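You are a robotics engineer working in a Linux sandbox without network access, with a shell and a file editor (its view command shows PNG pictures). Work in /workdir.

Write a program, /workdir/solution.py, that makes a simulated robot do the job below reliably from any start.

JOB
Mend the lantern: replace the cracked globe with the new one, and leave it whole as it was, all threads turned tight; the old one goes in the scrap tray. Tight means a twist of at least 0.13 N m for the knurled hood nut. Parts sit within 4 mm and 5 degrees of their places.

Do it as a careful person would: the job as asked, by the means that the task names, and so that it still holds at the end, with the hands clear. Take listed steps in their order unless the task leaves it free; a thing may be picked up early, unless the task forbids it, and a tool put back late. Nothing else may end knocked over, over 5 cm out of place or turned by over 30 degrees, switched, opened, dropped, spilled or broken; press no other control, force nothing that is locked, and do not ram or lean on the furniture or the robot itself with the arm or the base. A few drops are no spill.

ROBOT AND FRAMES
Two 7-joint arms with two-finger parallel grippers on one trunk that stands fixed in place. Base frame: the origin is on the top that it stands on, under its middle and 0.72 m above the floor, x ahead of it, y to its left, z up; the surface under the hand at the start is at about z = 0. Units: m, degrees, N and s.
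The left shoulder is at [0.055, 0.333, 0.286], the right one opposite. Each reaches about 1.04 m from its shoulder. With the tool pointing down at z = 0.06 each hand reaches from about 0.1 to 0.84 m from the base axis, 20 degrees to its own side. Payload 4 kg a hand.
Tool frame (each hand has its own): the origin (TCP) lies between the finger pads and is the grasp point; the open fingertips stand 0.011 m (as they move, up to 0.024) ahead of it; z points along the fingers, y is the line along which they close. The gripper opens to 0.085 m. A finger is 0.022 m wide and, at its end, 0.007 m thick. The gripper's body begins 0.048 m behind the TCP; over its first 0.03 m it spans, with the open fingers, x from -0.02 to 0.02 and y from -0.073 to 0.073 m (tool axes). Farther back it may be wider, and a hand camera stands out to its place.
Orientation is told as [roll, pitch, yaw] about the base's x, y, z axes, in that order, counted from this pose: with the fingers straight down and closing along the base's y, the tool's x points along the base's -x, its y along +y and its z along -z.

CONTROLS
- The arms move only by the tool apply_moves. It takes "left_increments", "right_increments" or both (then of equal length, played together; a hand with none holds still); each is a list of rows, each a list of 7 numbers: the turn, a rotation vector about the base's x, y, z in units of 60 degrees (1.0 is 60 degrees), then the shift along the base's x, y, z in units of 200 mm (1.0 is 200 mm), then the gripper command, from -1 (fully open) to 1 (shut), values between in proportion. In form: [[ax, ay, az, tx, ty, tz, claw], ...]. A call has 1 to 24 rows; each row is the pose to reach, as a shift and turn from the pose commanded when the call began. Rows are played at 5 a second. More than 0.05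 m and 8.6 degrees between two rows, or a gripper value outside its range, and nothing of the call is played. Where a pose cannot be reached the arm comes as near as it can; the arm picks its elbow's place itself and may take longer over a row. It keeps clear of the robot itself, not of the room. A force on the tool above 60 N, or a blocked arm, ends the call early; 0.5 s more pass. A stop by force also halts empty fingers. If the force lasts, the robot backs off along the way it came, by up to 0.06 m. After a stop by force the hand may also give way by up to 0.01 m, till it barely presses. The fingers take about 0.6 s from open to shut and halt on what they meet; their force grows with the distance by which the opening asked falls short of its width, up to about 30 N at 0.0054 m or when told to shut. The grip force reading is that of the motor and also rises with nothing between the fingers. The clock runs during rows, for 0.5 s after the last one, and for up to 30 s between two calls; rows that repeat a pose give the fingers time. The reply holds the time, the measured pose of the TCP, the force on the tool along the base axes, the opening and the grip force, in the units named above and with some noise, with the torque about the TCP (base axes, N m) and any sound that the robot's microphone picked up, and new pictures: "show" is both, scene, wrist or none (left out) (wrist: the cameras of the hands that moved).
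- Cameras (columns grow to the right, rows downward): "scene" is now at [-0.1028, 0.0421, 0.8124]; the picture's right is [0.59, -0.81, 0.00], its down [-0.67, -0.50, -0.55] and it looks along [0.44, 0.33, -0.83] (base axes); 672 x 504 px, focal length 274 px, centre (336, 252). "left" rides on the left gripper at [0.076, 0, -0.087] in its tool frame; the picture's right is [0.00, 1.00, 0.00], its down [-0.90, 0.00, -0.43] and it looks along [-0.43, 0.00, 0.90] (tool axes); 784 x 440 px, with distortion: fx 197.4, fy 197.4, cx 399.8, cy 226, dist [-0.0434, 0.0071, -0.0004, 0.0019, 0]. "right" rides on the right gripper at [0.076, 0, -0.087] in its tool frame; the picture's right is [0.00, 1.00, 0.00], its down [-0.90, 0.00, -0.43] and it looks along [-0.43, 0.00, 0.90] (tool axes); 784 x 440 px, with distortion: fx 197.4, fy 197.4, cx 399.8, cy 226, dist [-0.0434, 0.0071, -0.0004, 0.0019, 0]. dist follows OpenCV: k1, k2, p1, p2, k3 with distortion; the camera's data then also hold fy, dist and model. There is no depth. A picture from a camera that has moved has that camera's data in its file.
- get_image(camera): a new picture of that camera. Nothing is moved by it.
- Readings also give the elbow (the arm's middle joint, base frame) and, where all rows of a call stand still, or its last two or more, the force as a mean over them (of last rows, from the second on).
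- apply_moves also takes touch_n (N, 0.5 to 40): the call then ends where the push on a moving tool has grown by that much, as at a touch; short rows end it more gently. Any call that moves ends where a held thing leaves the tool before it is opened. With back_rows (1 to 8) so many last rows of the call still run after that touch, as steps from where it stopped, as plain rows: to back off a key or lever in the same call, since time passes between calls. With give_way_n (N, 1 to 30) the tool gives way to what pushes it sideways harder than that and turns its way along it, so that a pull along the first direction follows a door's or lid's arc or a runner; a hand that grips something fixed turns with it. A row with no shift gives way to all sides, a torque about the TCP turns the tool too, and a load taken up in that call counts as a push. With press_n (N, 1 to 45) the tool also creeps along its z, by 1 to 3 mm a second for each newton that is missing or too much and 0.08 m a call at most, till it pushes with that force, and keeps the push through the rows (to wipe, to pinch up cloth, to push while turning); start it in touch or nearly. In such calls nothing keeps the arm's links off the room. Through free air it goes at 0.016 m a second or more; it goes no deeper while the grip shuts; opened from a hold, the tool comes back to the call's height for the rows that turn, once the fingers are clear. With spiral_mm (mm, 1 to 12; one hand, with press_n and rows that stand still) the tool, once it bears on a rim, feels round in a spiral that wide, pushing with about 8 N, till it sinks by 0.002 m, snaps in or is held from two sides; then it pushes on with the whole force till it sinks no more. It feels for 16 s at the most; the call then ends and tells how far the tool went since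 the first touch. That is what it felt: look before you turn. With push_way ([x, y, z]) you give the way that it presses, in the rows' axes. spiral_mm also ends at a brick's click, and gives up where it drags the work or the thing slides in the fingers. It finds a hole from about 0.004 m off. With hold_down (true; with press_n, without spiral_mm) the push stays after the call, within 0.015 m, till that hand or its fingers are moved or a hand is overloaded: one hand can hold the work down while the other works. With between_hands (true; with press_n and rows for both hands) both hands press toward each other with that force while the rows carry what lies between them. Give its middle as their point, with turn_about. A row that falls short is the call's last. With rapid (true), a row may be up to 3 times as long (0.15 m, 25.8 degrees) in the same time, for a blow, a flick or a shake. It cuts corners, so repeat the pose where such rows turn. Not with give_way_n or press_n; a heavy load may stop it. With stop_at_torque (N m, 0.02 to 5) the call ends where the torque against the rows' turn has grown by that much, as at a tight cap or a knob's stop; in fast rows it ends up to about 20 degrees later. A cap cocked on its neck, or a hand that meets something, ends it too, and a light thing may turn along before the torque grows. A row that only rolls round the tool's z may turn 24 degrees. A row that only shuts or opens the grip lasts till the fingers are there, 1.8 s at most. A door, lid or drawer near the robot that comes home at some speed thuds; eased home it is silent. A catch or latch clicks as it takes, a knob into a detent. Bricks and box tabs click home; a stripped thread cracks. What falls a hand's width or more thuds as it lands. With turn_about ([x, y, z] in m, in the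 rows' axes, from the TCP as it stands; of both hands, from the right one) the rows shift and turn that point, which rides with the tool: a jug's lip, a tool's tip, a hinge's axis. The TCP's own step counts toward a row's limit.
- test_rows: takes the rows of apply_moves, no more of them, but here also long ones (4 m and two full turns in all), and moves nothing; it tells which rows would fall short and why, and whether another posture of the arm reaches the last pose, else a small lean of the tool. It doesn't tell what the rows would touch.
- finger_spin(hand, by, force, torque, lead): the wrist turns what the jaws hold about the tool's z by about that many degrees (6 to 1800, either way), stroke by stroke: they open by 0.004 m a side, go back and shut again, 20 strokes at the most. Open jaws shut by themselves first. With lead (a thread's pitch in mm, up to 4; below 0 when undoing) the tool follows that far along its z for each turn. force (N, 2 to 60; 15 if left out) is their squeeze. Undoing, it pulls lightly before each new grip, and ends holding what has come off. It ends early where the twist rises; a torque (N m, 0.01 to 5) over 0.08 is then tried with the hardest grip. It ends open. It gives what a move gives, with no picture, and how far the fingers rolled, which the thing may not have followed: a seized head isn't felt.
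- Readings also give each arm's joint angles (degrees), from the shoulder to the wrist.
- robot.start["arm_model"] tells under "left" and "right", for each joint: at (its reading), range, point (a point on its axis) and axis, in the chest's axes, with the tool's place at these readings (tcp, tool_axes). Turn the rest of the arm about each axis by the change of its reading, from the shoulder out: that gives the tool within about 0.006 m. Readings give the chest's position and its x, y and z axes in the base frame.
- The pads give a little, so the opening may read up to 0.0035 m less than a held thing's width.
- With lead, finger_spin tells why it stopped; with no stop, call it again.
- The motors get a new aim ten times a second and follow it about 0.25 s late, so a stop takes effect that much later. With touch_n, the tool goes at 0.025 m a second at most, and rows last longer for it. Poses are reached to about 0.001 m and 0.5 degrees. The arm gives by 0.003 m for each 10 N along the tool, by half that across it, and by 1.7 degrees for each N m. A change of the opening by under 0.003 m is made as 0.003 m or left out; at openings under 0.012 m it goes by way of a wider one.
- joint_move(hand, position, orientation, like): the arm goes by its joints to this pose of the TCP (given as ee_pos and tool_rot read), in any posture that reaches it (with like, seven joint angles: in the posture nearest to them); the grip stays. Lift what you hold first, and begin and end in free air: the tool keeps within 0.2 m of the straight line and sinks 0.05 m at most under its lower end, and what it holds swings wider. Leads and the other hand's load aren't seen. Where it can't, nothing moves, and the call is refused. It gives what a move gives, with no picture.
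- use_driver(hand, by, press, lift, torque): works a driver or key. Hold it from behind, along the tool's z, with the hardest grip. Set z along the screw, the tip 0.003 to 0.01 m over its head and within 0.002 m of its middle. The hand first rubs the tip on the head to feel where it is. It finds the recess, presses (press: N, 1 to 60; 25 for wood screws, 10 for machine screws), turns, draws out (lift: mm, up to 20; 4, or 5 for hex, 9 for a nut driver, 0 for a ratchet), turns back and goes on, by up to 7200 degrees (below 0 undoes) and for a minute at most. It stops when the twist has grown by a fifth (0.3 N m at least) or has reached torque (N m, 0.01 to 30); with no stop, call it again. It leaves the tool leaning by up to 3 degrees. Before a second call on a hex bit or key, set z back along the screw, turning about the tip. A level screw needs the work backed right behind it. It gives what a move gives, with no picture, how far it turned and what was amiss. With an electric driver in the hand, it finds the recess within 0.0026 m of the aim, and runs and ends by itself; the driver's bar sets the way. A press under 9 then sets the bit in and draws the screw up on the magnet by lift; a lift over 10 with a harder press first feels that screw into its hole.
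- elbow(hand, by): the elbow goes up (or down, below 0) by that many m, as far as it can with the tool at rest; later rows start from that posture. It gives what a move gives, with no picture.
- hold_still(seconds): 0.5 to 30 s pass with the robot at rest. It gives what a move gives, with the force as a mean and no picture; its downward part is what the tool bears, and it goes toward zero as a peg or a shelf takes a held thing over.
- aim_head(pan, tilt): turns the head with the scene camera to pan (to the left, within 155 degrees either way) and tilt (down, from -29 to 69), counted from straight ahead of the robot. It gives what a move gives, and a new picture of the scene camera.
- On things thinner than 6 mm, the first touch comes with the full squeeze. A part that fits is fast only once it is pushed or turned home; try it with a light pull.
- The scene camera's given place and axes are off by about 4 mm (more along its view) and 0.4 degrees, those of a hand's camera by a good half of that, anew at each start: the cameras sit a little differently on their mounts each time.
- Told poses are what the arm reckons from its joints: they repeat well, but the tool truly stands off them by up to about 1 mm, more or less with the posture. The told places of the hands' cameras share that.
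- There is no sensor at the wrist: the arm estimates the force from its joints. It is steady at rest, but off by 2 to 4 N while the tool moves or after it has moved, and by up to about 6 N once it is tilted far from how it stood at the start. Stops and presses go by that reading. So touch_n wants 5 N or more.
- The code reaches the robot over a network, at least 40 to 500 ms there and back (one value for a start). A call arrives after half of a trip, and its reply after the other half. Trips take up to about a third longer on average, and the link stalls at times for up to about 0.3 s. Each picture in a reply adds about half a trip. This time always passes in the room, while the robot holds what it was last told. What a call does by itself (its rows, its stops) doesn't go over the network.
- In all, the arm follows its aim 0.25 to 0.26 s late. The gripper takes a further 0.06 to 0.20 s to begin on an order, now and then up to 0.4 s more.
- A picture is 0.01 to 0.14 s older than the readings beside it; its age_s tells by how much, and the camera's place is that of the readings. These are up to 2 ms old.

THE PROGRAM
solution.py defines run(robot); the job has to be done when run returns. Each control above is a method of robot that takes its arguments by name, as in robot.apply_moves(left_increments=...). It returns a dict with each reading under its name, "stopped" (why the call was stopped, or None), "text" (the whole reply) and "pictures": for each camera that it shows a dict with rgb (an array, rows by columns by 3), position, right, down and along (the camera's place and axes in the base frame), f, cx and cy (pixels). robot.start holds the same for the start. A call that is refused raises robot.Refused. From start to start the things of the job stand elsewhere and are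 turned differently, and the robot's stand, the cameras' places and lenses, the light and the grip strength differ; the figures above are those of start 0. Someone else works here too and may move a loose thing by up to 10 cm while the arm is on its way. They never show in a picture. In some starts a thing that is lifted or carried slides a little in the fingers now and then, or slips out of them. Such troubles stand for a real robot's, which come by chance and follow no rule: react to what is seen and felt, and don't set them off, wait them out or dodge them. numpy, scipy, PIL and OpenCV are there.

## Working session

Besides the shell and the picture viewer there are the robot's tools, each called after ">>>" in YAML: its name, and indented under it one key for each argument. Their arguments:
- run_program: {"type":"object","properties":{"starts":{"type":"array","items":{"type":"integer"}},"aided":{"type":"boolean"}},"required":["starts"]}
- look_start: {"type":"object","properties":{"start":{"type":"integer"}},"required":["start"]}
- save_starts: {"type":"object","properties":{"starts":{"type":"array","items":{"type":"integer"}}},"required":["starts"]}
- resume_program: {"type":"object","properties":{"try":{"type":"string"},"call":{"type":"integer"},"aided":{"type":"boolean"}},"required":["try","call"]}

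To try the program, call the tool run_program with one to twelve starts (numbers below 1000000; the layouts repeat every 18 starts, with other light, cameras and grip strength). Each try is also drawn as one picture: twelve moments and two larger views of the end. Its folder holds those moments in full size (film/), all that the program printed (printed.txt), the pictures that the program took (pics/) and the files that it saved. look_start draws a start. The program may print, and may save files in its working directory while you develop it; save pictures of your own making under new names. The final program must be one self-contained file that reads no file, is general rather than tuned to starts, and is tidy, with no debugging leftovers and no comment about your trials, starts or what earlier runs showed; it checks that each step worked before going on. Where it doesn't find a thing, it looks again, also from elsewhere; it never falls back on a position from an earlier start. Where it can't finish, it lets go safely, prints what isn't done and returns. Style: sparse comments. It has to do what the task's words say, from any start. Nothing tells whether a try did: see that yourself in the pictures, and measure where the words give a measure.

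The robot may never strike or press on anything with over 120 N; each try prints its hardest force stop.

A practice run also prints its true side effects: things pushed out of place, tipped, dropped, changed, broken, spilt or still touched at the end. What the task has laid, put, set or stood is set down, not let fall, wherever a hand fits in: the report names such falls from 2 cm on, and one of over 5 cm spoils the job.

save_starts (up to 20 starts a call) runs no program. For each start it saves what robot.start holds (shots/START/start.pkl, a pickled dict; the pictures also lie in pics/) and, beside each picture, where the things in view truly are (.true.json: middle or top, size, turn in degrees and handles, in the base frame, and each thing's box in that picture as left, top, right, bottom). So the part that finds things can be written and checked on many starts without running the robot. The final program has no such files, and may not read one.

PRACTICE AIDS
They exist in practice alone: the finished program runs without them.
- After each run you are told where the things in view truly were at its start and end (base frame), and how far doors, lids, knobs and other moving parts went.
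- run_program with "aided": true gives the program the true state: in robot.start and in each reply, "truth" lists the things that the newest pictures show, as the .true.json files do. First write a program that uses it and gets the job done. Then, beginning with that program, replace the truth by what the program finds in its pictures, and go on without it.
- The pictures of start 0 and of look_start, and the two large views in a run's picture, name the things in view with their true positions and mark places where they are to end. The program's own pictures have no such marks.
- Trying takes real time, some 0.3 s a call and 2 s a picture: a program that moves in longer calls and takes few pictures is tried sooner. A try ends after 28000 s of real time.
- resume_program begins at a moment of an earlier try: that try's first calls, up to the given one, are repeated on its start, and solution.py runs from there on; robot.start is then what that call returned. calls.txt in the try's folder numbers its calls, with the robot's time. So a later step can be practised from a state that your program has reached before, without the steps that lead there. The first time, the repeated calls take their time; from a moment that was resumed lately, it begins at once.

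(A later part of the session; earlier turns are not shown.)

```bash
cd /workdir; cat src/f_job.py; cat dev/dbg.py dev/zz.py dev/lib.py
```

```text
LANTERN = {'tank': (0.07, 0.09), 'burner': (0.03, 0.165), 'rod': (0.005, ROD_TOP)}
NUDGES = np.array([(0, 0), (1, 0), (-1, 0), (0, 1), (0, -1), (2, 0), (-2, 0), (1.2, 1.2), (-1.2, -1.2), (1.2, -1.2), (-1.2, 1.2)])
TOUCH = 5.5
STROKE = 240
PITCH = 0.001


class Dropped(Trouble):
    """The part is no longer in the hand."""


@dataclass
class Hold:
    """A part in the hand, with its foot and axis in tool axes."""
    part: Part
    stance: Stance
    foot: np.ndarray
    axis: np.ndarray

    def spheres(self):
        part = self.part
        rims = [circle(self.foot, self.axis, part.radius, height, 16) for height in (0, part.height / 2)]
        return np.c_[np.vstack(rims), np.full(32, 0.004)]


class Job:
    def __init__(self, robot):
        self.link = Link(robot)
        self.arms = [Arm(self.link, side) for side in ('left', 'right')]
        self.bench = Bench(self.arms)
        self.arm = self.centre = self.tray = self.hold = None
        self.where, self.stances, self.turns = {}, {}, 0.0

    # What stands where

    def note(self, part, foot):
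        self.where[part] = foot
        self.bench.stand(part.name, foot, part.radius, part.height)

    def on_lantern(self, part):
        return part in self.where and float(self.where[part][2]) > 0.05

    def lantern_names(self):
        return (*LANTERN, *(part.name for part in self.where if self.on_lantern(part)))

    def note_lantern(self, centre):
        self.centre = at_height(centre, 0)
        for name, size in LANTERN.items():
            self.bench.stand(name, self.centre, *size)
        for part in filter(self.on_lantern, self.where):
            self.note(part, at_height(centre, part.seat))

    def note_tray(self, middle):
        self.tray = middle
        self.bench.stand('tray', at_height(middle, 0), 0.1, 0.03)

    def upright(self, p, turn=0.0, lean=0.0):
        """Tool axes at p with the wrist rolled by `turn` from the middle of its range."""
        return attitude(bearing(p - self.arm.base) + 180 + turn, lean)

    # Moving about

    def check_hold(self, stopped=None):
        if self.hold and self.arm.width < self.hold.part.width - 0.006:
            raise Dropped(f'the {self.hold.part.name} slipped out of the hand')
        if stopped:
            raise Trouble(f'the arm was stopped: {stopped}')

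    def way_is_clear(self, begin, end, opening):
        carried = hand_spheres(opening or self.arm.width)
        if self.hold:
            carried = np.vstack([carried, self.hold.spheres()])
        return all(self.bench.clearance(arm_spheres(self.arm, joints, carried)) > 0.012 for joints in np.linspace(begin, end, 25))

    def route(self, p, R, opening=None):
        """The lowest clear way to a pose: straight up, across and straight down. Gives both heights."""
        arm, here = self.arm, self.arm.p
        for floor in (0, 0.12, 0.18, 0.24, 0.28, 0.32, 0.36, 0.41, 0.47):
            heights = max(here[2], floor), max(p[2], floor)
            begin, end = arm.solve(at_height(here, heights[0]), arm.R), arm.solve(at_height(p, heights[1]), R)
            if begin is not None and end is not None and self.way_is_clear(begin, end, opening):
                return heights
        return None

    def unwind(self):
        """Brings the upper arm's roll back to its middle, with the empty hand high up."""
        arm = self.arm
        if not self.hold and abs(arm.joints[2]) > 65:
            p = at_height(arm.p, max(arm.p[2], 0.36))
            if strain(arm.solve(p, arm.R)) < np.inf:
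                self.check_hold(arm.line(p))
                arm.jump(p, self.upright(p))

    def travel(self, p, R, opening=None):
        self.unwind()
        heights = self.route(p, R, opening)
        if heights is None:
            raise Trouble('there is no clear way for the arm')
        if heights[0] > self.arm.p[2] + 0.001:
            self.check_hold(self.arm.rise(heights[0] - self.arm.p[2]))
        if opening and abs(opening - self.arm.width) > 0.002:
            self.arm.grip(opening)
        self.check_hold(self.arm.swing(at_height(p, heights[1]), R))
        if heights[1] > p[2]:
            self.check_hold(self.arm.line(p, R))

    def feel_down(self, depth, beyond):
        """Sinks until the hand meets something, `beyond` past the depth expected at most. An early touch
        counts only if it comes twice. Gives how far short of that depth it ended, or None without a touch."""
        arm, goal, last = self.arm, self.arm.p[2] - depth, np.inf
        while True:
            stopped = arm.rise(goal - beyond - arm.p[2], step=0.004 if depth > 0.03 else 0.002, touch_n=TOUCH)
            self.check_hold()
            if not stopped:
                return None
            short = arm.p[2] - goal
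            if short < 0.0015 or short > last - 0.001:
                return short
            last = short
            arm.rise(0.004)

    # Finding things

    def head_views(self, pans):
        return [View(self.link.call('aim_head', pan=float(pan), tilt=62.0)['pictures']['scene']) for pan in pans]

    def views_round(self, centre, height=0.42):
        """Pictures from above `centre` and from either side of it, one after another."""
        base = self.arm.base
        azimuth, reach = bearing(centre - base), np.clip(dist(centre, base), 0.3, 0.6)
        for swing, out, turn, lean in ((0, 0, 0, 10), (-30, 0.1, 60, 15), (0, 0.14, 0, 25), (30, 0.1, -60, 15), (0, 0, -110, 10), (0, 0, 110, 10)):
            p = base + (reach + out) * heading(azimuth + swing) + height * UP
            R = self.upright(p, turn, lean)
            if strain(self.arm.solve(p, R)) < np.inf and self.route(p, R):
                self.travel(p, R)
                yield self.arm.look()

    def take_posts(self, near):
        """The nearer arm comes over the lantern and the other one keeps out of the way."""
        self.arm, idle = sorted(self.arms, key=lambda arm: dist(arm.base, near))
        idle.jump(idle.base + [0.27, 0, 0.48], attitude(180))
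        self.bench.stand('idle hand', idle.p, 0.08, 0.4)
        self.bench.stand('idle arm', idle.base, 0.07, 0.8)
        self.arm.jump(near + 0.42 * UP, self.upright(near))
        self.arm.grip(FULL_OPEN)

    def find_lantern(self):
        views = [View(picture) for picture in self.link.robot.start['pictures'].values()]
        for pans in ((0,), (-70, 70), (-140, 140)):
            views += self.head_views(pans)
            for near in find_lantern(views):
                if min(dist(arm.base, near) for arm in self.arms) > 0.75:
                    continue
                self.take_posts(near)
                found = search_part([self.arm.look()], HOOD, near + HOOD.seat * UP, 0.14, 0.002, LOOSE)
                if found and found[0].support > 0.4:
                    return at_height(found[0].foot, 0), views
        raise Trouble('the lantern was not found')

    def calibrate(self, near):
        arm, views = self.arm, []
        for height, turn, lean in ((0.33, -90, 20), (0.27, -90, 0), (0.27, 0, 0), (0.27, 90, 0)):
            arm.swing(near + height * UP, self.upright(near, turn, lean))
            views.append(arm.look())
        mount, hood = calibrate(views, near + HOOD.seat * UP)
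        if hood.support < 0.55:
            return None, views
        arm.mount = mount
        return hood.foot, views

    def survey(self):
        for _ in range(3):
            near, far_views = self.find_lantern()
            centre, views = self.calibrate(near)
            if centre is not None:
                break
        else:
            raise Trouble('the lantern could not be measured')
        for part in (NUT, HOOD, BAFFLE, GUARD, OLD_GLOBE):
            self.note(part, at_height(centre, part.seat))
        self.note_lantern(centre)
        far_views += self.head_views([bearing(self.centre) + pan for pan in (-50, 50)])
        self.arm.rise(0.15)
        views += self.views_round(self.centre)
        tray = find_tray(views + far_views, self.centre, 0.6)
        if tray is None:
            raise Trouble('the scrap tray was not found')
        self.note_tray(tray)
        globe = find_on_bench(views[1:], NEW_GLOBE, self.centre, 0.5)
        if globe is None:
            self.hunt(NEW_GLOBE, self.centre)
        else:
            self.note(NEW_GLOBE, globe)
        self.bench.survey(views + far_views, self.centre)

    def sight(self, part, near, within, view=None):
        """Where the part stands now. Less is asked of a sighting at the very place expected."""
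        for seen in search_part([view or self.arm.look()], part, near, within):
            if seen.support > (0.28 if dist(seen.foot, near) < 0.005 else 0.45):
                return at_height(seen.foot, near[2])
        return None

    def hunt(self, part, near):
        """Looks for a part from several places."""
        for height in (0.33, 0.45):
            views = list(self.views_round(near, height))
            foot = find_on_bench(views, part, at_height(near, 0), 0.5, 0.0015) if views else None
            if foot is not None:
                return self.note(part, foot)
        raise Trouble(f'the {part.name} was not found')

    def measure_rod(self):
        """Finds the bare rod's tip from two sides; the hand ends over it."""
        sights, top = [], self.centre + ROD_TOP * UP
        for turn in (90, 0, -90, -45, 45, 125):
            self.travel(self.centre + 0.262 * UP, self.upright(self.centre, turn), 0.06)
            sight = sight_rod(self.arm.look(), top)
            sights += [sight] if sight else []
            if len(sights) > 1:
                shift, _, _, spread = np.linalg.lstsq(*map(np.array, zip(*sights)), rcond=None)
                if spread[-1] > 0.5:
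                    return self.note_lantern(self.centre + np.r_[shift, 0])
        raise Trouble("the lantern's rod was not found")

    # Taking and putting

    def stance_at(self, part, foot, like=None):
        """The way to handle a part at a place; the one used there before, if it still serves."""
        lantern = foot[2] > 0.05
        ignore = (part.name, 'tray') + (self.lantern_names() if lantern else ())
        known = self.stances.get((part, lantern))
        if known and (like is None or like.lean == known.lean) and rate_stance(self.arm, self.bench, part, foot, known, ignore) < 2.5:
            return known
        cost, stance = best_stance(self.arm, self.bench, part, foot, ignore, like)
        if cost == np.inf:
            raise Trouble(f'the hand has no room for the {part.name}')
        self.stances[part, lantern] = stance
        return stance

    def take_hold(self, part, stance, foot):
        R = self.arm.R
        self.hold = Hold(part, stance, (foot - self.arm.p) @ R, UP @ R)
        self.where.pop(part)
        self.bench.posts.pop(part.name)

    def look_in_hand(self):
        """Measures how the part sits in the fingers now."""
        hold, p, R = self.hold, self.arm.p, self.arm.R
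        slack = np.array([0.003, 0.003, 0.001, 1.0, 1.0, 0.15]) if hold.part is NUT else LOOSE
        seen = fit_part([self.arm.look()], hold.part, p + R @ hold.foot, R @ hold.axis, slack, reaches=(8, 4, 2, 1.5))
        if seen.support > 0.45:
            hold.foot, hold.axis = (seen.foot - p) @ R, (UP if hold.part is NUT else seen.axis) @ R
        return seen

    def pick(self, part):
        arm = self.arm
        for _ in range(6):
            foot = self.where[part]
            stance = self.stance_at(part, foot)
            hover = 0.04 if stance.lean else 0.03
            for lift, within in ((0.1, 0.14), (hover, 0.02))[self.on_lantern(part):]:
                self.travel(stance.grip_point(part, foot) + lift * UP, stance.R, part.opening)
                seen = self.sight(part, foot, within)
                if seen is None or dist(seen, foot) > 0.012:
                    break
                foot = seen
            else:
                arm.settle(stance.grip_point(part, foot) + hover * UP, stance.R, 0.0006)
                short = self.feel_down(arm.p[2] - stance.grip_point(part, foot)[2], 0)
                if short is None or short < 0.0015:
                    arm.grip(0)
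                    if abs(arm.width - part.width) < 0.004:
                        return self.take_hold(part, stance, foot)
                    arm.grip(part.opening)
                arm.rise(hover + 0.02)
                continue
            if seen is None:
                self.hunt(part, foot)
            else:
                self.note(part, seen)
        raise Trouble(f'the {part.name} could not be picked up')

    def lift_off(self):
        """Draws the held part straight up, clear of the rod if it is on it."""
        foot = self.arm.p + self.arm.R @ self.hold.foot
        if foot[2] > 0.05:
            self.check_hold(self.arm.rise(0.02, step=0.004))
            self.check_hold(self.arm.rise(max(ROD_TOP + 0.002 - foot[2], 0.005), step=0.012))
        else:
            self.check_hold(self.arm.rise(0.035, step=0.012))
        self.look_in_hand()

    def pose_for(self, foot, stance):
        """The tool's pose that has the held part upright, with its foot there."""
        hold, R = self.hold, stance.R
        askew = np.cross(R @ hold.axis, UP)
        if np.linalg.norm(askew) > np.radians(2.0):
            R = turned(unit(askew) * tilt_of(R @ hold.axis)) @ R
        return foot + hold.part.bore * UP - R @ (hold.foot + hold.part.bore * hold.axis), R

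    def let_go(self, foot):
        part, self.hold = self.hold.part, None
        self.arm.grip(part.opening)
        self.note(part, foot)
        self.arm.rise(0.04, step=0.01)

    def set_down(self, foot):
        """Stands the held part on the bench or in the tray."""
        stance = self.stance_at(self.hold.part, foot, self.hold.stance)
        self.travel(*self.pose_for(foot + 0.05 * UP, stance))
        self.look_in_hand()
        self.check_hold(self.arm.line(*self.pose_for(foot + 0.04 * UP, stance)))
        short = self.feel_down(0.04, 0.008)
        if short is not None and short < 0.012:
            self.let_go(foot)
            return True
        self.arm.rise(0.05)
        return False

    def parking_place(self):
        """A free place for the held part that the arm gets to with ease."""
        part, base, options = self.hold.part, self.arm.base, []
        for foot in self.bench.free_places(part, self.centre):
            if 0.24 < dist(foot, base) < 0.72 and all(dist(foot, other) > 0.05 for _, other in options):
                cost, stance = best_stance(self.arm, self.bench, part, foot, (), self.hold.stance)
                if cost < np.inf and not self.route(*self.pose_for(foot + 0.05 * UP, stance)):
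                    cost = np.inf
                swing = abs(wrap(bearing(foot - base) - bearing(self.centre - base)))
                options.append((cost + 0.05 * len(options) + (swing / 120) ** 2, foot))
                if len(options) == 24 or min(cost for cost, _ in options) < 0.5 + 0.05 * len(options):
                    break
        cost, foot = min(options, key=lambda option: option[0], default=(np.inf, None))
        if cost == np.inf:
            raise Trouble(f'there is no free place for the {part.name}')
        return foot

    def park(self):
        for _ in range(3):
            foot = self.parking_place()
            if self.set_down(foot):
                return
            self.bench.stand(f'something at {foot}', foot, 0.04, 0.08)
        raise Trouble(f'the {self.hold.part.name} could not be set down')

    def line_up(self, stance, nudge):
        """Brings the held part just above where it enters its place on the lantern. Gives the way left."""
        part = self.hold.part
        aside = part.play * (nudge[0] * heading(stance.yaw) + nudge[1] * heading(stance.yaw + 90))
        above = part.entry + 0.004
        self.arm.settle(*self.pose_for(self.centre + aside + (part.seat + above) * UP, stance), within=0.4 * part.play)
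        self.check_hold()
        return (self.arm.p + self.arm.R @ self.hold.foot)[2] - part.seat

    def bring_over(self, stance):
        part = self.hold.part
        self.travel(*self.pose_for(self.centre + (ROD_TOP + 0.025) * UP, stance))
        self.look_in_hand()
        p, R = self.pose_for(self.centre + (ROD_TOP + 0.015) * UP, stance)
        self.check_hold(self.arm.line(p, R))
        drop = ROD_TOP + 0.015 - (part.seat + part.entry + 0.01)
        if drop > 0.003 and self.arm.line(p - drop * UP, R, step=0.005, touch_n=8):
            self.check_hold()

    def seat(self):
        """Lowers the held part into its place on the lantern."""
        part = self.hold.part
        stance = self.stance_at(part, at_height(self.centre, part.seat), self.hold.stance)
        self.bring_over(stance)
        for nudge in NUDGES:
            short = self.feel_down(self.line_up(stance, nudge), 0.006)
            if short is not None and short < 0.0025:
                self.let_go(at_height(self.centre, part.seat))
                return True
            self.arm.line(self.pose_for(self.centre + (part.seat + part.entry + 0.004) * UP, stance)[0], step=0.008)
            self.look_in_hand()
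            if short is None:
                break
        return False

    def sits_well(self, part):
        top_only = replace(part, rings=part.rings[:2])
        seen = fit_part([self.arm.look()], top_only, at_height(self.centre, part.seat), slack=LOOSE)
        off = seen.foot + part.rings[0][1] * (seen.axis - UP) - at_height(self.centre, part.seat)
        return seen.support > 0.25 and np.hypot(*off[:2]) < 0.0033 and abs(off[2]) < 0.003

    # The nut

    def over_nut(self, lift, turn):
        """Centres the open fingers on the nut, which stands `lift` above its seat."""
        arm, p = self.arm, self.centre + (NUT.seat + NUT.grip_height + lift) * UP
        R = self.upright(p, turn)
        if dist(arm.p, p) < 0.005 and arm.p[2] < 0.26:
            arm.grip(NUT.opening)
            arm.rise(0.025)
            arm.swing(p + 0.025 * UP, R)
        else:
            self.travel(p + 0.025 * UP, R, NUT.opening)
        hood = self.sight(HOOD, self.centre + HOOD.seat * UP, 0.02)
        if hood is None:
            raise Trouble('the hood is not where it was')
        off = hood - at_height(self.centre, hood[2])
        self.note_lantern(self.centre + off * max(0, 1 - 0.0008 / max(np.linalg.norm(off), 1e-6)))
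        arm.settle(at_height(self.centre, p[2] + 0.012), R)
        arm.rise(p[2] - arm.p[2], step=0.004)

    def pinch_nut(self):
        self.arm.grip(0)
        if abs(self.arm.width - NUT.width) > 0.004:
            raise Dropped('the hood nut is not between the fingers')

    def nut_comes_away(self):
        """Pulls lightly; the hand rises only if the nut is off its thread."""
        arm, height = self.arm, self.arm.p[2]
        arm.rise(0.003, step=0.001)
        if arm.p[2] - height > 0.0013:
            return True
        arm.rise(-0.003, step=0.001)
        return False

    def unscrew(self):
        arm, self.turns = self.arm, 0.0
        self.over_nut(0.0005, -STROKE / 2)
        while self.turns < 12:
            self.pinch_nut()
            self.check_hold(arm.roll(STROKE, lift=PITCH * STROKE / 360))
            self.turns += STROKE / 360
            if self.nut_comes_away():
                return self.take_hold(NUT, Stance(bearing(arm.R[:, 1]) - 90, 0), arm.p - NUT.grip_height * UP)
            arm.grip(0.035)
            self.check_hold(arm.roll(-STROKE))
        raise Trouble('the hood nut did not come off')

    def start_thread(self, allowance):
        """Sets the held nut on the rod and turns it on until a light pull shows that it holds."""
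        arm = self.arm
        stance = Stance(bearing(self.centre - arm.base) + 180 + 130, 0)
        self.bring_over(stance)
        for nudge in NUDGES:
            short = self.feel_down(self.line_up(stance, nudge) - 0.006, 0.005)
            if short is None:
                return False
            if short < allowance:
                self.check_hold(arm.roll(-264, press_n=5))
                arm.rise(0.0015)
                if not self.nut_comes_away():
                    self.hold = None
                    self.note(NUT, self.centre + NUT.seat * UP)
                    return True
                arm.rise(0.006)
                arm.roll(264)
            else:
                arm.rise(0.004)
            self.look_in_hand()
        return False

    def tighten(self):
        """Runs the nut down; it is tight when the twist rises and a second try moves it no further."""
        arm, turns = self.arm, 264 / 360
        self.over_nut(0.0058, STROKE / 2)
        while turns + STROKE / 360 < min(self.turns, 7) - 1.5:
            self.pinch_nut()
            stopped = arm.roll(-STROKE, lift=-PITCH * STROKE / 360, stop_at_torque=0.3)
            arm.grip(0.035)
            if stopped:
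                break
            arm.roll(STROKE)
            turns += STROKE / 360
        twist, was_tight = 0.2, False
        self.over_nut(max(0.006 - turns * PITCH, 0) + 0.0005, 75)
        for _ in range(20):
            rolled, why = arm.spin(150, torque=twist)
            turns += rolled / 360
            tight = 'rose to the torque' in why
            if tight and was_tight and rolled < 10:
                return turns > 4
            was_tight = tight
            arm.roll(wrap(bearing(self.upright(self.centre)[:, 1]) - bearing(arm.R[:, 1])) + 75)
            if tight or turns > 9:
                twist = 0.18
        return False

    # The steps

    def take_off(self, part):
        for _ in range(3):
            try:
                self.unscrew() if part is NUT else self.pick(part)
                self.lift_off()
                if part is OLD_GLOBE:
                    self.set_down(self.tray)
                else:
                    self.park()
                return
            except Dropped:
                self.lost(part)

    def lost(self, part):
        self.hold = None
        self.arm.look()
        self.head_views([bearing(self.arm.p)])
        raise Trouble(f'the {part.name} was dropped')

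    def put_on(self, part):
        for attempt in range(4):
            try:
                if part is not NUT:
                    self.measure_rod()
                self.pick(part)
                self.lift_off()
                if self.start_thread(0.0013 + 0.002 * attempt) if part is NUT else self.seat():
                    if part is NUT or self.sits_well(part):
                        return
                    self.pick(part)
                self.lift_off()
                self.park()
            except Dropped:
                self.lost(part)
        raise Trouble(f'the {part.name} could not be put on')

    def finish(self):
        self.arm.grip(0.06)
        self.arm.rise(0.15)


def run(robot):
    job = Job(robot)
    job.survey()
    for part in (NUT, HOOD, BAFFLE, GUARD, OLD_GLOBE):
        job.take_off(part)
    for part in (NEW_GLOBE, GUARD, BAFFLE, HOOD, NUT):
        job.put_on(part)
    print('tight', job.tighten())
    job.finish()
import pickle, time
T0 = time.time()
np.set_printoptions(precision=2, suppress=True, linewidth=200)
_call = Link.call
MOUNT = [np.zeros(6)]
LOG = open('log.txt', 'w', buffering=1)
VERBOSE = [False]
TRUTH, SEEN = {}, {}
def _logged(self, control, **a):
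    r = _call(self, control, **a)
    self.n = getattr(self, 'n', 0) + 1
    if control == 'get_image':
        cam = a['camera']; rd = self.readings
        d = dict(pic=r['pictures'][cam], truth=r.get('truth'))
        if cam != 'scene':
            d.update(p=np.array(rd[cam + '_ee_pos']), w=rd[cam + '_grip_width'], R=Rotation.from_euler('xyz', rd[cam + '_tool_rot'], degrees=True).as_matrix() @ FINGERS_DOWN)
        d['mount'] = MOUNT[0]
        pickle.dump(d, open(f'{self.n:03d}.pkl', 'wb'))
    if control == 'aim_head':
        pickle.dump(dict(pic=r['pictures']['scene'], truth=r.get('truth')), open(f'{self.n:03d}s.pkl', 'wb'))
    for t in r.get('truth') or []:
        if 'centre' not in t or 'tilt' not in t: continue
        now = (t['centre'], t['yaw'], t['tilt']); TRUTH[t['name']] = t
        old = SEEN.setdefault(t['name'], now)
        if np.abs(np.subtract(old[0], now[0])).max() > 0.0015 or abs(old[2] - now[2]) > 1:
            print(f"   #{self.n} T {t['name']} {t['centre']} yaw {t['yaw']} tilt {t['tilt']}", file=LOG); SEEN[t['name']] = now
    if control not in ('test_rows', 'get_image', 'aim_head'):
        ex = [l[:200].replace('the force on the tool changed by as much as was asked', 'TOUCH').split('; the commanded')[0] for l in r['text'].split('\n') if not l.startswith(('left_', 'right_', 'time', 'chest', 'head', 'truth', 'left joints', 'right joints', 'hardest', 'stops so'))]
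        side = a.get('hand') or ('right' if 'right_increments' in a else 'left')
        if True:
            g = lambda k: np.array(r[f'{side}_{k}'])
            print(f"#{self.n} [{r['time']:.0f}] {control[:5]} {side[0]} p={(g('ee_pos')*1000).round(1).tolist()} r={r[side+'_tool_rot']} F={r[side+'_force']} Tz={g('torque')[2]} w={g('grip_width')*1000:.1f} q={g('joint angles').round().astype(int).tolist()}".replace(', ', ','), *ex, file=LOG)
        if control != 'elbow' and 'rose to the torque' not in r['text'] and (VERBOSE[0] or any(w in r['text'] for w in ('heard', 'reach', 'left the', 'blocked')) or (r['stopped'] and 'as much as was asked' not in r['stopped'])): print(f"#{self.n} [{r['time']:.0f}]", *ex)
    return r
Link.call = _logged
def tr(link, *names):
    for t in link.readings.get('truth') or []:
        if t['name'] in names: print('    T', t['name'], t['centre'], t['yaw'], t['tilt'], t['foot_top_z'])

def _fmt(x):
    if isinstance(x, Part): return x.name
    if isinstance(x, Sighting): return f'<{(x.foot*1000).round(1).tolist()} t{tilt_of(x.axis):.1f} s{x.support:.2f}>'
    if isinstance(x, np.ndarray): return str((x * 1000).round(1).tolist()) if x.size == 3 else '..'
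    if isinstance(x, Stance): return f'St({x.yaw:.0f},{x.lean},{x.side})'
    if isinstance(x, float): return f'{x:.4f}'
    if isinstance(x, (tuple, list)): return '(' + ','.join(map(_fmt, x[:3])) + ')'
    return str(x)[:30]
def _wrap(name, loud):
    f = getattr(Job, name)
    def g(self, *a, **k):
        r = f(self, *a, **k)
        extra = ''
        if name == 'look_in_hand': extra = f' foot {_fmt(self.hold.foot)} ax {np.degrees(self.hold.axis).round(1).tolist()}'
        if name in ('measure_rod', 'over_nut', 'survey'): extra = ' C ' + _fmt(self.centre)
        if name == 'calibrate': MOUNT[0] = self.arm.mount; extra = f' mount {(self.arm.mount * [1e3, 1e3, 1e3, 1, 1, 1]).round(2).tolist()}'
        if name == 'survey':
            extra += f' tray {_fmt(self.tray)} globe {_fmt(self.where[NEW_GLOBE])}'
            pickle.dump((self.bench.ground, self.bench.room, self.bench.clutter.data), open('map.pk', 'wb'))
        line = f"#{self.link.n} [{self.link.readings['time']:.0f}] {name}({','.join(map(_fmt, a))}) -> {_fmt(r)}{extra}".replace(', ', ',')
        print(line, file=LOG)
        if loud: print(line)
        return r
    setattr(Job, name, g)
if 'Job' in globals():
    for _n in 'calibrate sight measure_rod stance_at look_in_hand feel_down over_nut set_down sits_well line_up pick seat start_thread hunt unscrew nut_comes_away'.split(): _wrap(_n, False)
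    for _n in 'survey take_off put_on'.split(): _wrap(_n, False)
    _wrap('tighten', True)


_run = run
def run(robot):
    import traceback
    try:
        _run(robot)
    except Exception as e:
        traceback.print_exc(file=LOG)
        print('CRASH', repr(e), [(f.name, f.lineno) for f in traceback.extract_tb(e.__traceback__) if f.name not in ('g', 'run')][-5:])
import sys,pickle,json,glob
for _f in sorted(glob.glob('/workdir/src/*.py')): exec(compile(open(_f).read(),_f,'exec'))
from PIL import Image
def start(s): return pickle.load(open(f'/workdir/shots/{s}/start.pkl','rb'))
def truth(s):
    T={}
    for ss in (s%18,s%18+18,s):
      for c in ('scene','left','right'):
        j=json.load(open(f'/workdir/shots/{ss}/pics/000_{c}.true.json'))
        for t in (j if isinstance(j,list) else j.get('things',j.get('truth'))): T[t['name']]=t
    return T
def save(ims,cols,name='/tmp/a.png'):
    ims=[np.clip(i,0,255).astype(np.uint8) for i in ims]; ims=[np.dstack([i]*3) if i.ndim==2 else i for i in ims]
    ims+=[0*ims[0]]*(-len(ims)%cols)
    Image.fromarray(np.vstack([np.hstack(ims[i:i+cols]) for i in range(0,len(ims),cols)])).save(name)
FIX4=np.array([-.00038,-.00075,-.0077,.08,.17,.04])
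np.set_printoptions(precision=2,suppress=True,linewidth=170)
def V(f,w=None,fix=FIX4):
    d=pickle.load(open('/workdir/runs/'+f+'.pkl','rb')); v=View(d['pic'],fix); v.d=d
    w=d.get('w',w)
    if w is not None: mask_gripper(v,d['p'],d['R'],w)
    return v
def show(v,part=None,s=None,P=None,h=80,size=400,mask=True):
    sc=size/(2*h)
    u=v.project(P if P is not None else s.foot+s.axis*part.rings[0][1]).round().astype(int)
    rgb=v.picture['rgb'].copy()
    if mask: rgb[...,1]=np.where(v.hidden,np.minimum(rgb[...,1].astype(int)+40,255),rgb[...,1])
    im=np.array(Image.fromarray(rgb).crop((u[0]-h,u[1]-h,u[0]+h,u[1]+h)).resize((size,size),Image.BICUBIC))
    if part and s:
      for r,z,_ in part.rings:
        for p in (v.project(circle(s.foot,s.axis,r,z,40 if r>.02 else 12))-u+h+.5)*sc-.5: cv2.circle(im,tuple(p.round().astype(int)),1,(255,0,0),-1)
    return im
```

```bash
cd /workdir; for s in 38 39 41 45 47; do echo "== $s"; ls runs/023_start$s | grep -v pkl | tr '\n' ' '; echo; grep -n -B7 -A8 'left the tool' runs/023_start$s/log.txt | cut -c1-260 | head -24; done
```

```text
== 38
calls.txt film film.png log.txt map.pk pics printed.txt solution.py 
190-   #146 T globe guard [0.313, 0.142, 0.152] yaw 43.0 tilt 0
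191-#146 [310] apply l p=[313.0,101.7,203.5] r=[-0.2,35.0,-167.0] F=[-0.5,-3.3,-2.4] Tz=0.1 w=15.8 q=[66,11,-8,129,50,51,-124]
192-   #147 T globe guard [0.312, 0.143, 0.285] yaw 43.0 tilt 0
193-#147 [313] apply l p=[312.7,102.2,336.8] r=[-0.1,35.0,-167.0] F=[0.1,-5.4,-2.9] Tz=0.31 w=15.8 q=[64,-1,-9,113,37,70,-100]
194-#148 [313] look_in_hand() -> <[313.1,142.7,241.9] t0.4 s0.76> foot [-46.6,-39.2,83.3] ax [33.0,0.3,-46.8]
195-#148 [313] stance_at(globe guard,[492.0,140.7,0.0],St(-167,35,1)) -> St(-144,35,1)
196-   #149 T globe guard [0.52, 0.089, 0.052] yaw 77.0 tilt 15
197:#149 [316] apply l p=[508.3,103.3,319.5] r=[0.1,35.0,-143.9] F=[-0.2,-4.6,-2.8] Tz=0.29 w=0.0 q=[50,21,5,88,36,69,-95] heard: thud stopped in row 6 (left hand): the held thing left the tool
198-   #150 T globe guard [0.542, 0.11, 0.044] yaw 65.0 tilt 1
199-   #151 T globe guard [0.541, 0.11, 0.042] yaw 63.0 tilt 0
200-Traceback (most recent call last):
201-  File "solution.py", line 1173, in take_off
202-    self.park()
203-    ~~~~~~~~~^^
204-  File "solution.py", line 1021, in park
205-    if self.set_down(foot):
== 39
calls.txt film film.png log.txt map.pk pics printed.txt solution.py 
241-#182 [368] apply l p=[256.7,282.0,154.8] r=[0.0,35.1,-103.7] F=[-1.3,-0.5,2.7] Tz=0.06 w=85.1 q=[42,18,-16,135,35,59,-161]
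242-#182 [368] feel_down(0.0408,0) -> None
243-#183 [370] apply l p=[255.8,282.0,154.7] r=[0.0,35.1,-103.6] F=[-1.4,-0.5,3.4] Tz=0.04 w=79.7 q=[42,18,-16,135,34,59,-161]
244-#183 [370] pick(cracked globe) -> None
245-   #184 T cracked globe [0.257, 0.281, 0.149] yaw -135.0 tilt 0
246-#184 [372] apply l p=[256.8,281.9,174.6] r=[0.0,35.1,-103.6] F=[-2.0,-1.0,-3.3] Tz=-0.15 w=79.7 q=[41,15,-16,133,32,63,-157]
247-   #185 T cracked globe [0.254, 0.283, 0.129] yaw -141.0 tilt 0
248:#185 [374] apply l p=[256.3,281.4,258.1] r=[0.1,34.8,-103.6] F=[-3.0,-2.3,-0.3] Tz=-0.24 w=15.7 q=[39,4,-17,125,27,78,-144] stopped in row 8 (left hand): the held thing left the tool
249-Traceback (most recent call last):
250-  File "solution.py", line 1169, in take_off
251-    self.lift_off()
252-    ~~~~~~~~~~~~~^^
253-  File "solution.py", line 969, in lift_off
254-    self.check_hold(self.arm.rise(max(ROD_TOP + 0.002 - foot[2], 0.005), step=0.012))
255-    ~~~~~~~~~~~~~~~^^^^^^^^^^^^^^^^^^^^^^^^^^^^^^^^^^^^^^^^^^^^^^^^^^^^^^^^^^^^^^^^^^
256-  File "solution.py", line 746, in check_hold
== 41
calls.txt film film.png log.txt map.pk pics printed.txt solution.py 
202-#155 [352] apply l p=[147.6,90.7,182.5] r=[-0.2,34.8,35.8] F=[-1.8,1.4,2.3] Tz=0.0 w=24.9 q=[15,14,-18,133,-36,54,138]
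203-#155 [352] feel_down(0.0407,0) -> None
204-   #156 T globe guard [0.118, 0.117, 0.132] yaw 91.0 tilt 0
205-#156 [354] apply l p=[147.9,90.8,182.7] r=[-0.2,34.7,35.8] F=[-0.8,1.4,1.9] Tz=-0.04 w=15.6 q=[15,14,-18,133,-36,54,138]
206-#156 [354] pick(globe guard) -> None
207-   #157 T globe guard [0.122, 0.117, 0.132] yaw 93.0 tilt 0
208-#157 [356] apply l p=[147.5,91.3,203.2] r=[-0.2,34.7,35.8] F=[-1.5,-0.6,-1.7] Tz=-0.13 w=15.6 q=[14,10,-18,131,-34,58,135]
209:#158 [356] apply l p=[148.9,90.3,205.8] r=[-0.2,34.7,35.8] F=[-2.3,1.7,-1.7] Tz=0.01 w=0.0 q=[14,10,-18,131,-34,59,135] stopped in row 1 (left hand): the held thing left the tool
210-Traceback (most recent call last):
211-  File "solution.py", line 1169, in take_off
212-    self.lift_off()
213-    ~~~~~~~~~~~~~^^
214-  File "solution.py", line 969, in lift_off
215-    self.check_hold(self.arm.rise(max(ROD_TOP + 0.002 - foot[2], 0.005), step=0.012))
216-    ~~~~~~~~~~~~~~~^^^^^^^^^^^^^^^^^^^^^^^^^^^^^^^^^^^^^^^^^^^^^^^^^^^^^^^^^^^^^^^^^^
217-  File "solution.py", line 746, in check_hold
== 45
calls.txt film film.png log.txt map.pk pics printed.txt solution.py 
163-#133 [322] apply r p=[212.0,-43.4,214.4] r=[-0.2,-0.2,-117.7] F=[0.9,-0.7,-0.5] Tz=0.04 w=48.8 q=[40,10,-24,115,5,56,-5]
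164-#133 [322] feel_down(0.0299,0) -> None
165-#134 [324] apply r p=[212.2,-43.4,214.8] r=[-0.2,-0.1,-117.7] F=[1.0,-0.9,-0.8] Tz=0.02 w=24.0 q=[40,10,-24,115,5,56,-5]
166-#134 [324] pick(heat baffle) -> None
167-   #135 T heat baffle [0.212, -0.042, 0.211] yaw 131.0 tilt 0
168-#135 [326] apply r p=[211.9,-43.4,234.8] r=[-0.2,-0.1,-117.7] F=[-1.2,0.5,-2.2] Tz=-0.02 w=24.0 q=[40,9,-25,112,4,60,-4]
169-   #136 T heat baffle [0.211, -0.043, 0.191] yaw 130.0 tilt 0
170:#136 [327] apply r p=[212.1,-43.4,270.0] r=[-0.1,-0.1,-117.7] F=[-1.3,-0.4,0.2] Tz=-0.01 w=0.0 q=[39,6,-25,108,3,67,-3] stopped in row 4 (right hand): the held thing left the tool
171-Traceback (most recent call last):
172-  File "solution.py", line 1169, in take_off
173-    self.lift_off()
174-    ~~~~~~~~~~~~~^^
175-  File "solution.py", line 969, in lift_off
176-    self.check_hold(self.arm.rise(max(ROD_TOP + 0.002 - foot[2], 0.005), step=0.012))
177-    ~~~~~~~~~~~~~~~^^^^^^^^^^^^^^^^^^^^^^^^^^^^^^^^^^^^^^^^^^^^^^^^^^^^^^^^^^^^^^^^^^
178-  File "solution.py", line 746, in check_hold
== 47
calls.txt film film.png log.txt map.pk pics printed.txt solution.py 
232-#174 [376] apply l p=[257.4,282.0,154.8] r=[0.0,34.9,-104.0] F=[1.3,0.1,2.7] Tz=0.18 w=85.3 q=[45,18,-11,135,34,58,-159]
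233-#174 [376] feel_down(0.0404,0) -> None
234-#175 [378] apply l p=[256.9,281.8,155.1] r=[0.0,34.8,-104.0] F=[1.5,0.6,2.2] Tz=0.16 w=79.6 q=[45,18,-11,135,34,58,-159]
235-#175 [378] pick(cracked globe) -> None
236-   #176 T cracked globe [0.257, 0.281, 0.15] yaw -136.0 tilt 0
237-#176 [379] apply l p=[257.5,281.6,175.7] r=[0.0,34.8,-103.9] F=[1.2,0.9,-2.1] Tz=0.06 w=79.6 q=[45,14,-12,133,32,62,-155]
238-   #177 T cracked globe [0.254, 0.282, 0.129] yaw -138.0 tilt 0
239:#177 [382] apply l p=[256.5,281.7,308.1] r=[0.0,34.6,-103.9] F=[0.6,0.8,-1.3] Tz=0.14 w=42.3 q=[43,-1,-12,118,25,87,-137] heard: thud stopped in row 12 (left hand): the held thing left the tool
240-Traceback (most recent call last):
241-  File "solution.py", line 1169, in take_off
242-    self.lift_off()
243-    ~~~~~~~~~~~~~^^
244-  File "solution.py", line 969, in lift_off
245-    self.check_hold(self.arm.rise(max(ROD_TOP + 0.002 - foot[2], 0.005), step=0.012))
246-    ~~~~~~~~~~~~~~~^^^^^^^^^^^^^^^^^^^^^^^^^^^^^^^^^^^^^^^^^^^^^^^^^^^^^^^^^^^^^^^^^^
247-  File "solution.py", line 746, in check_hold
```

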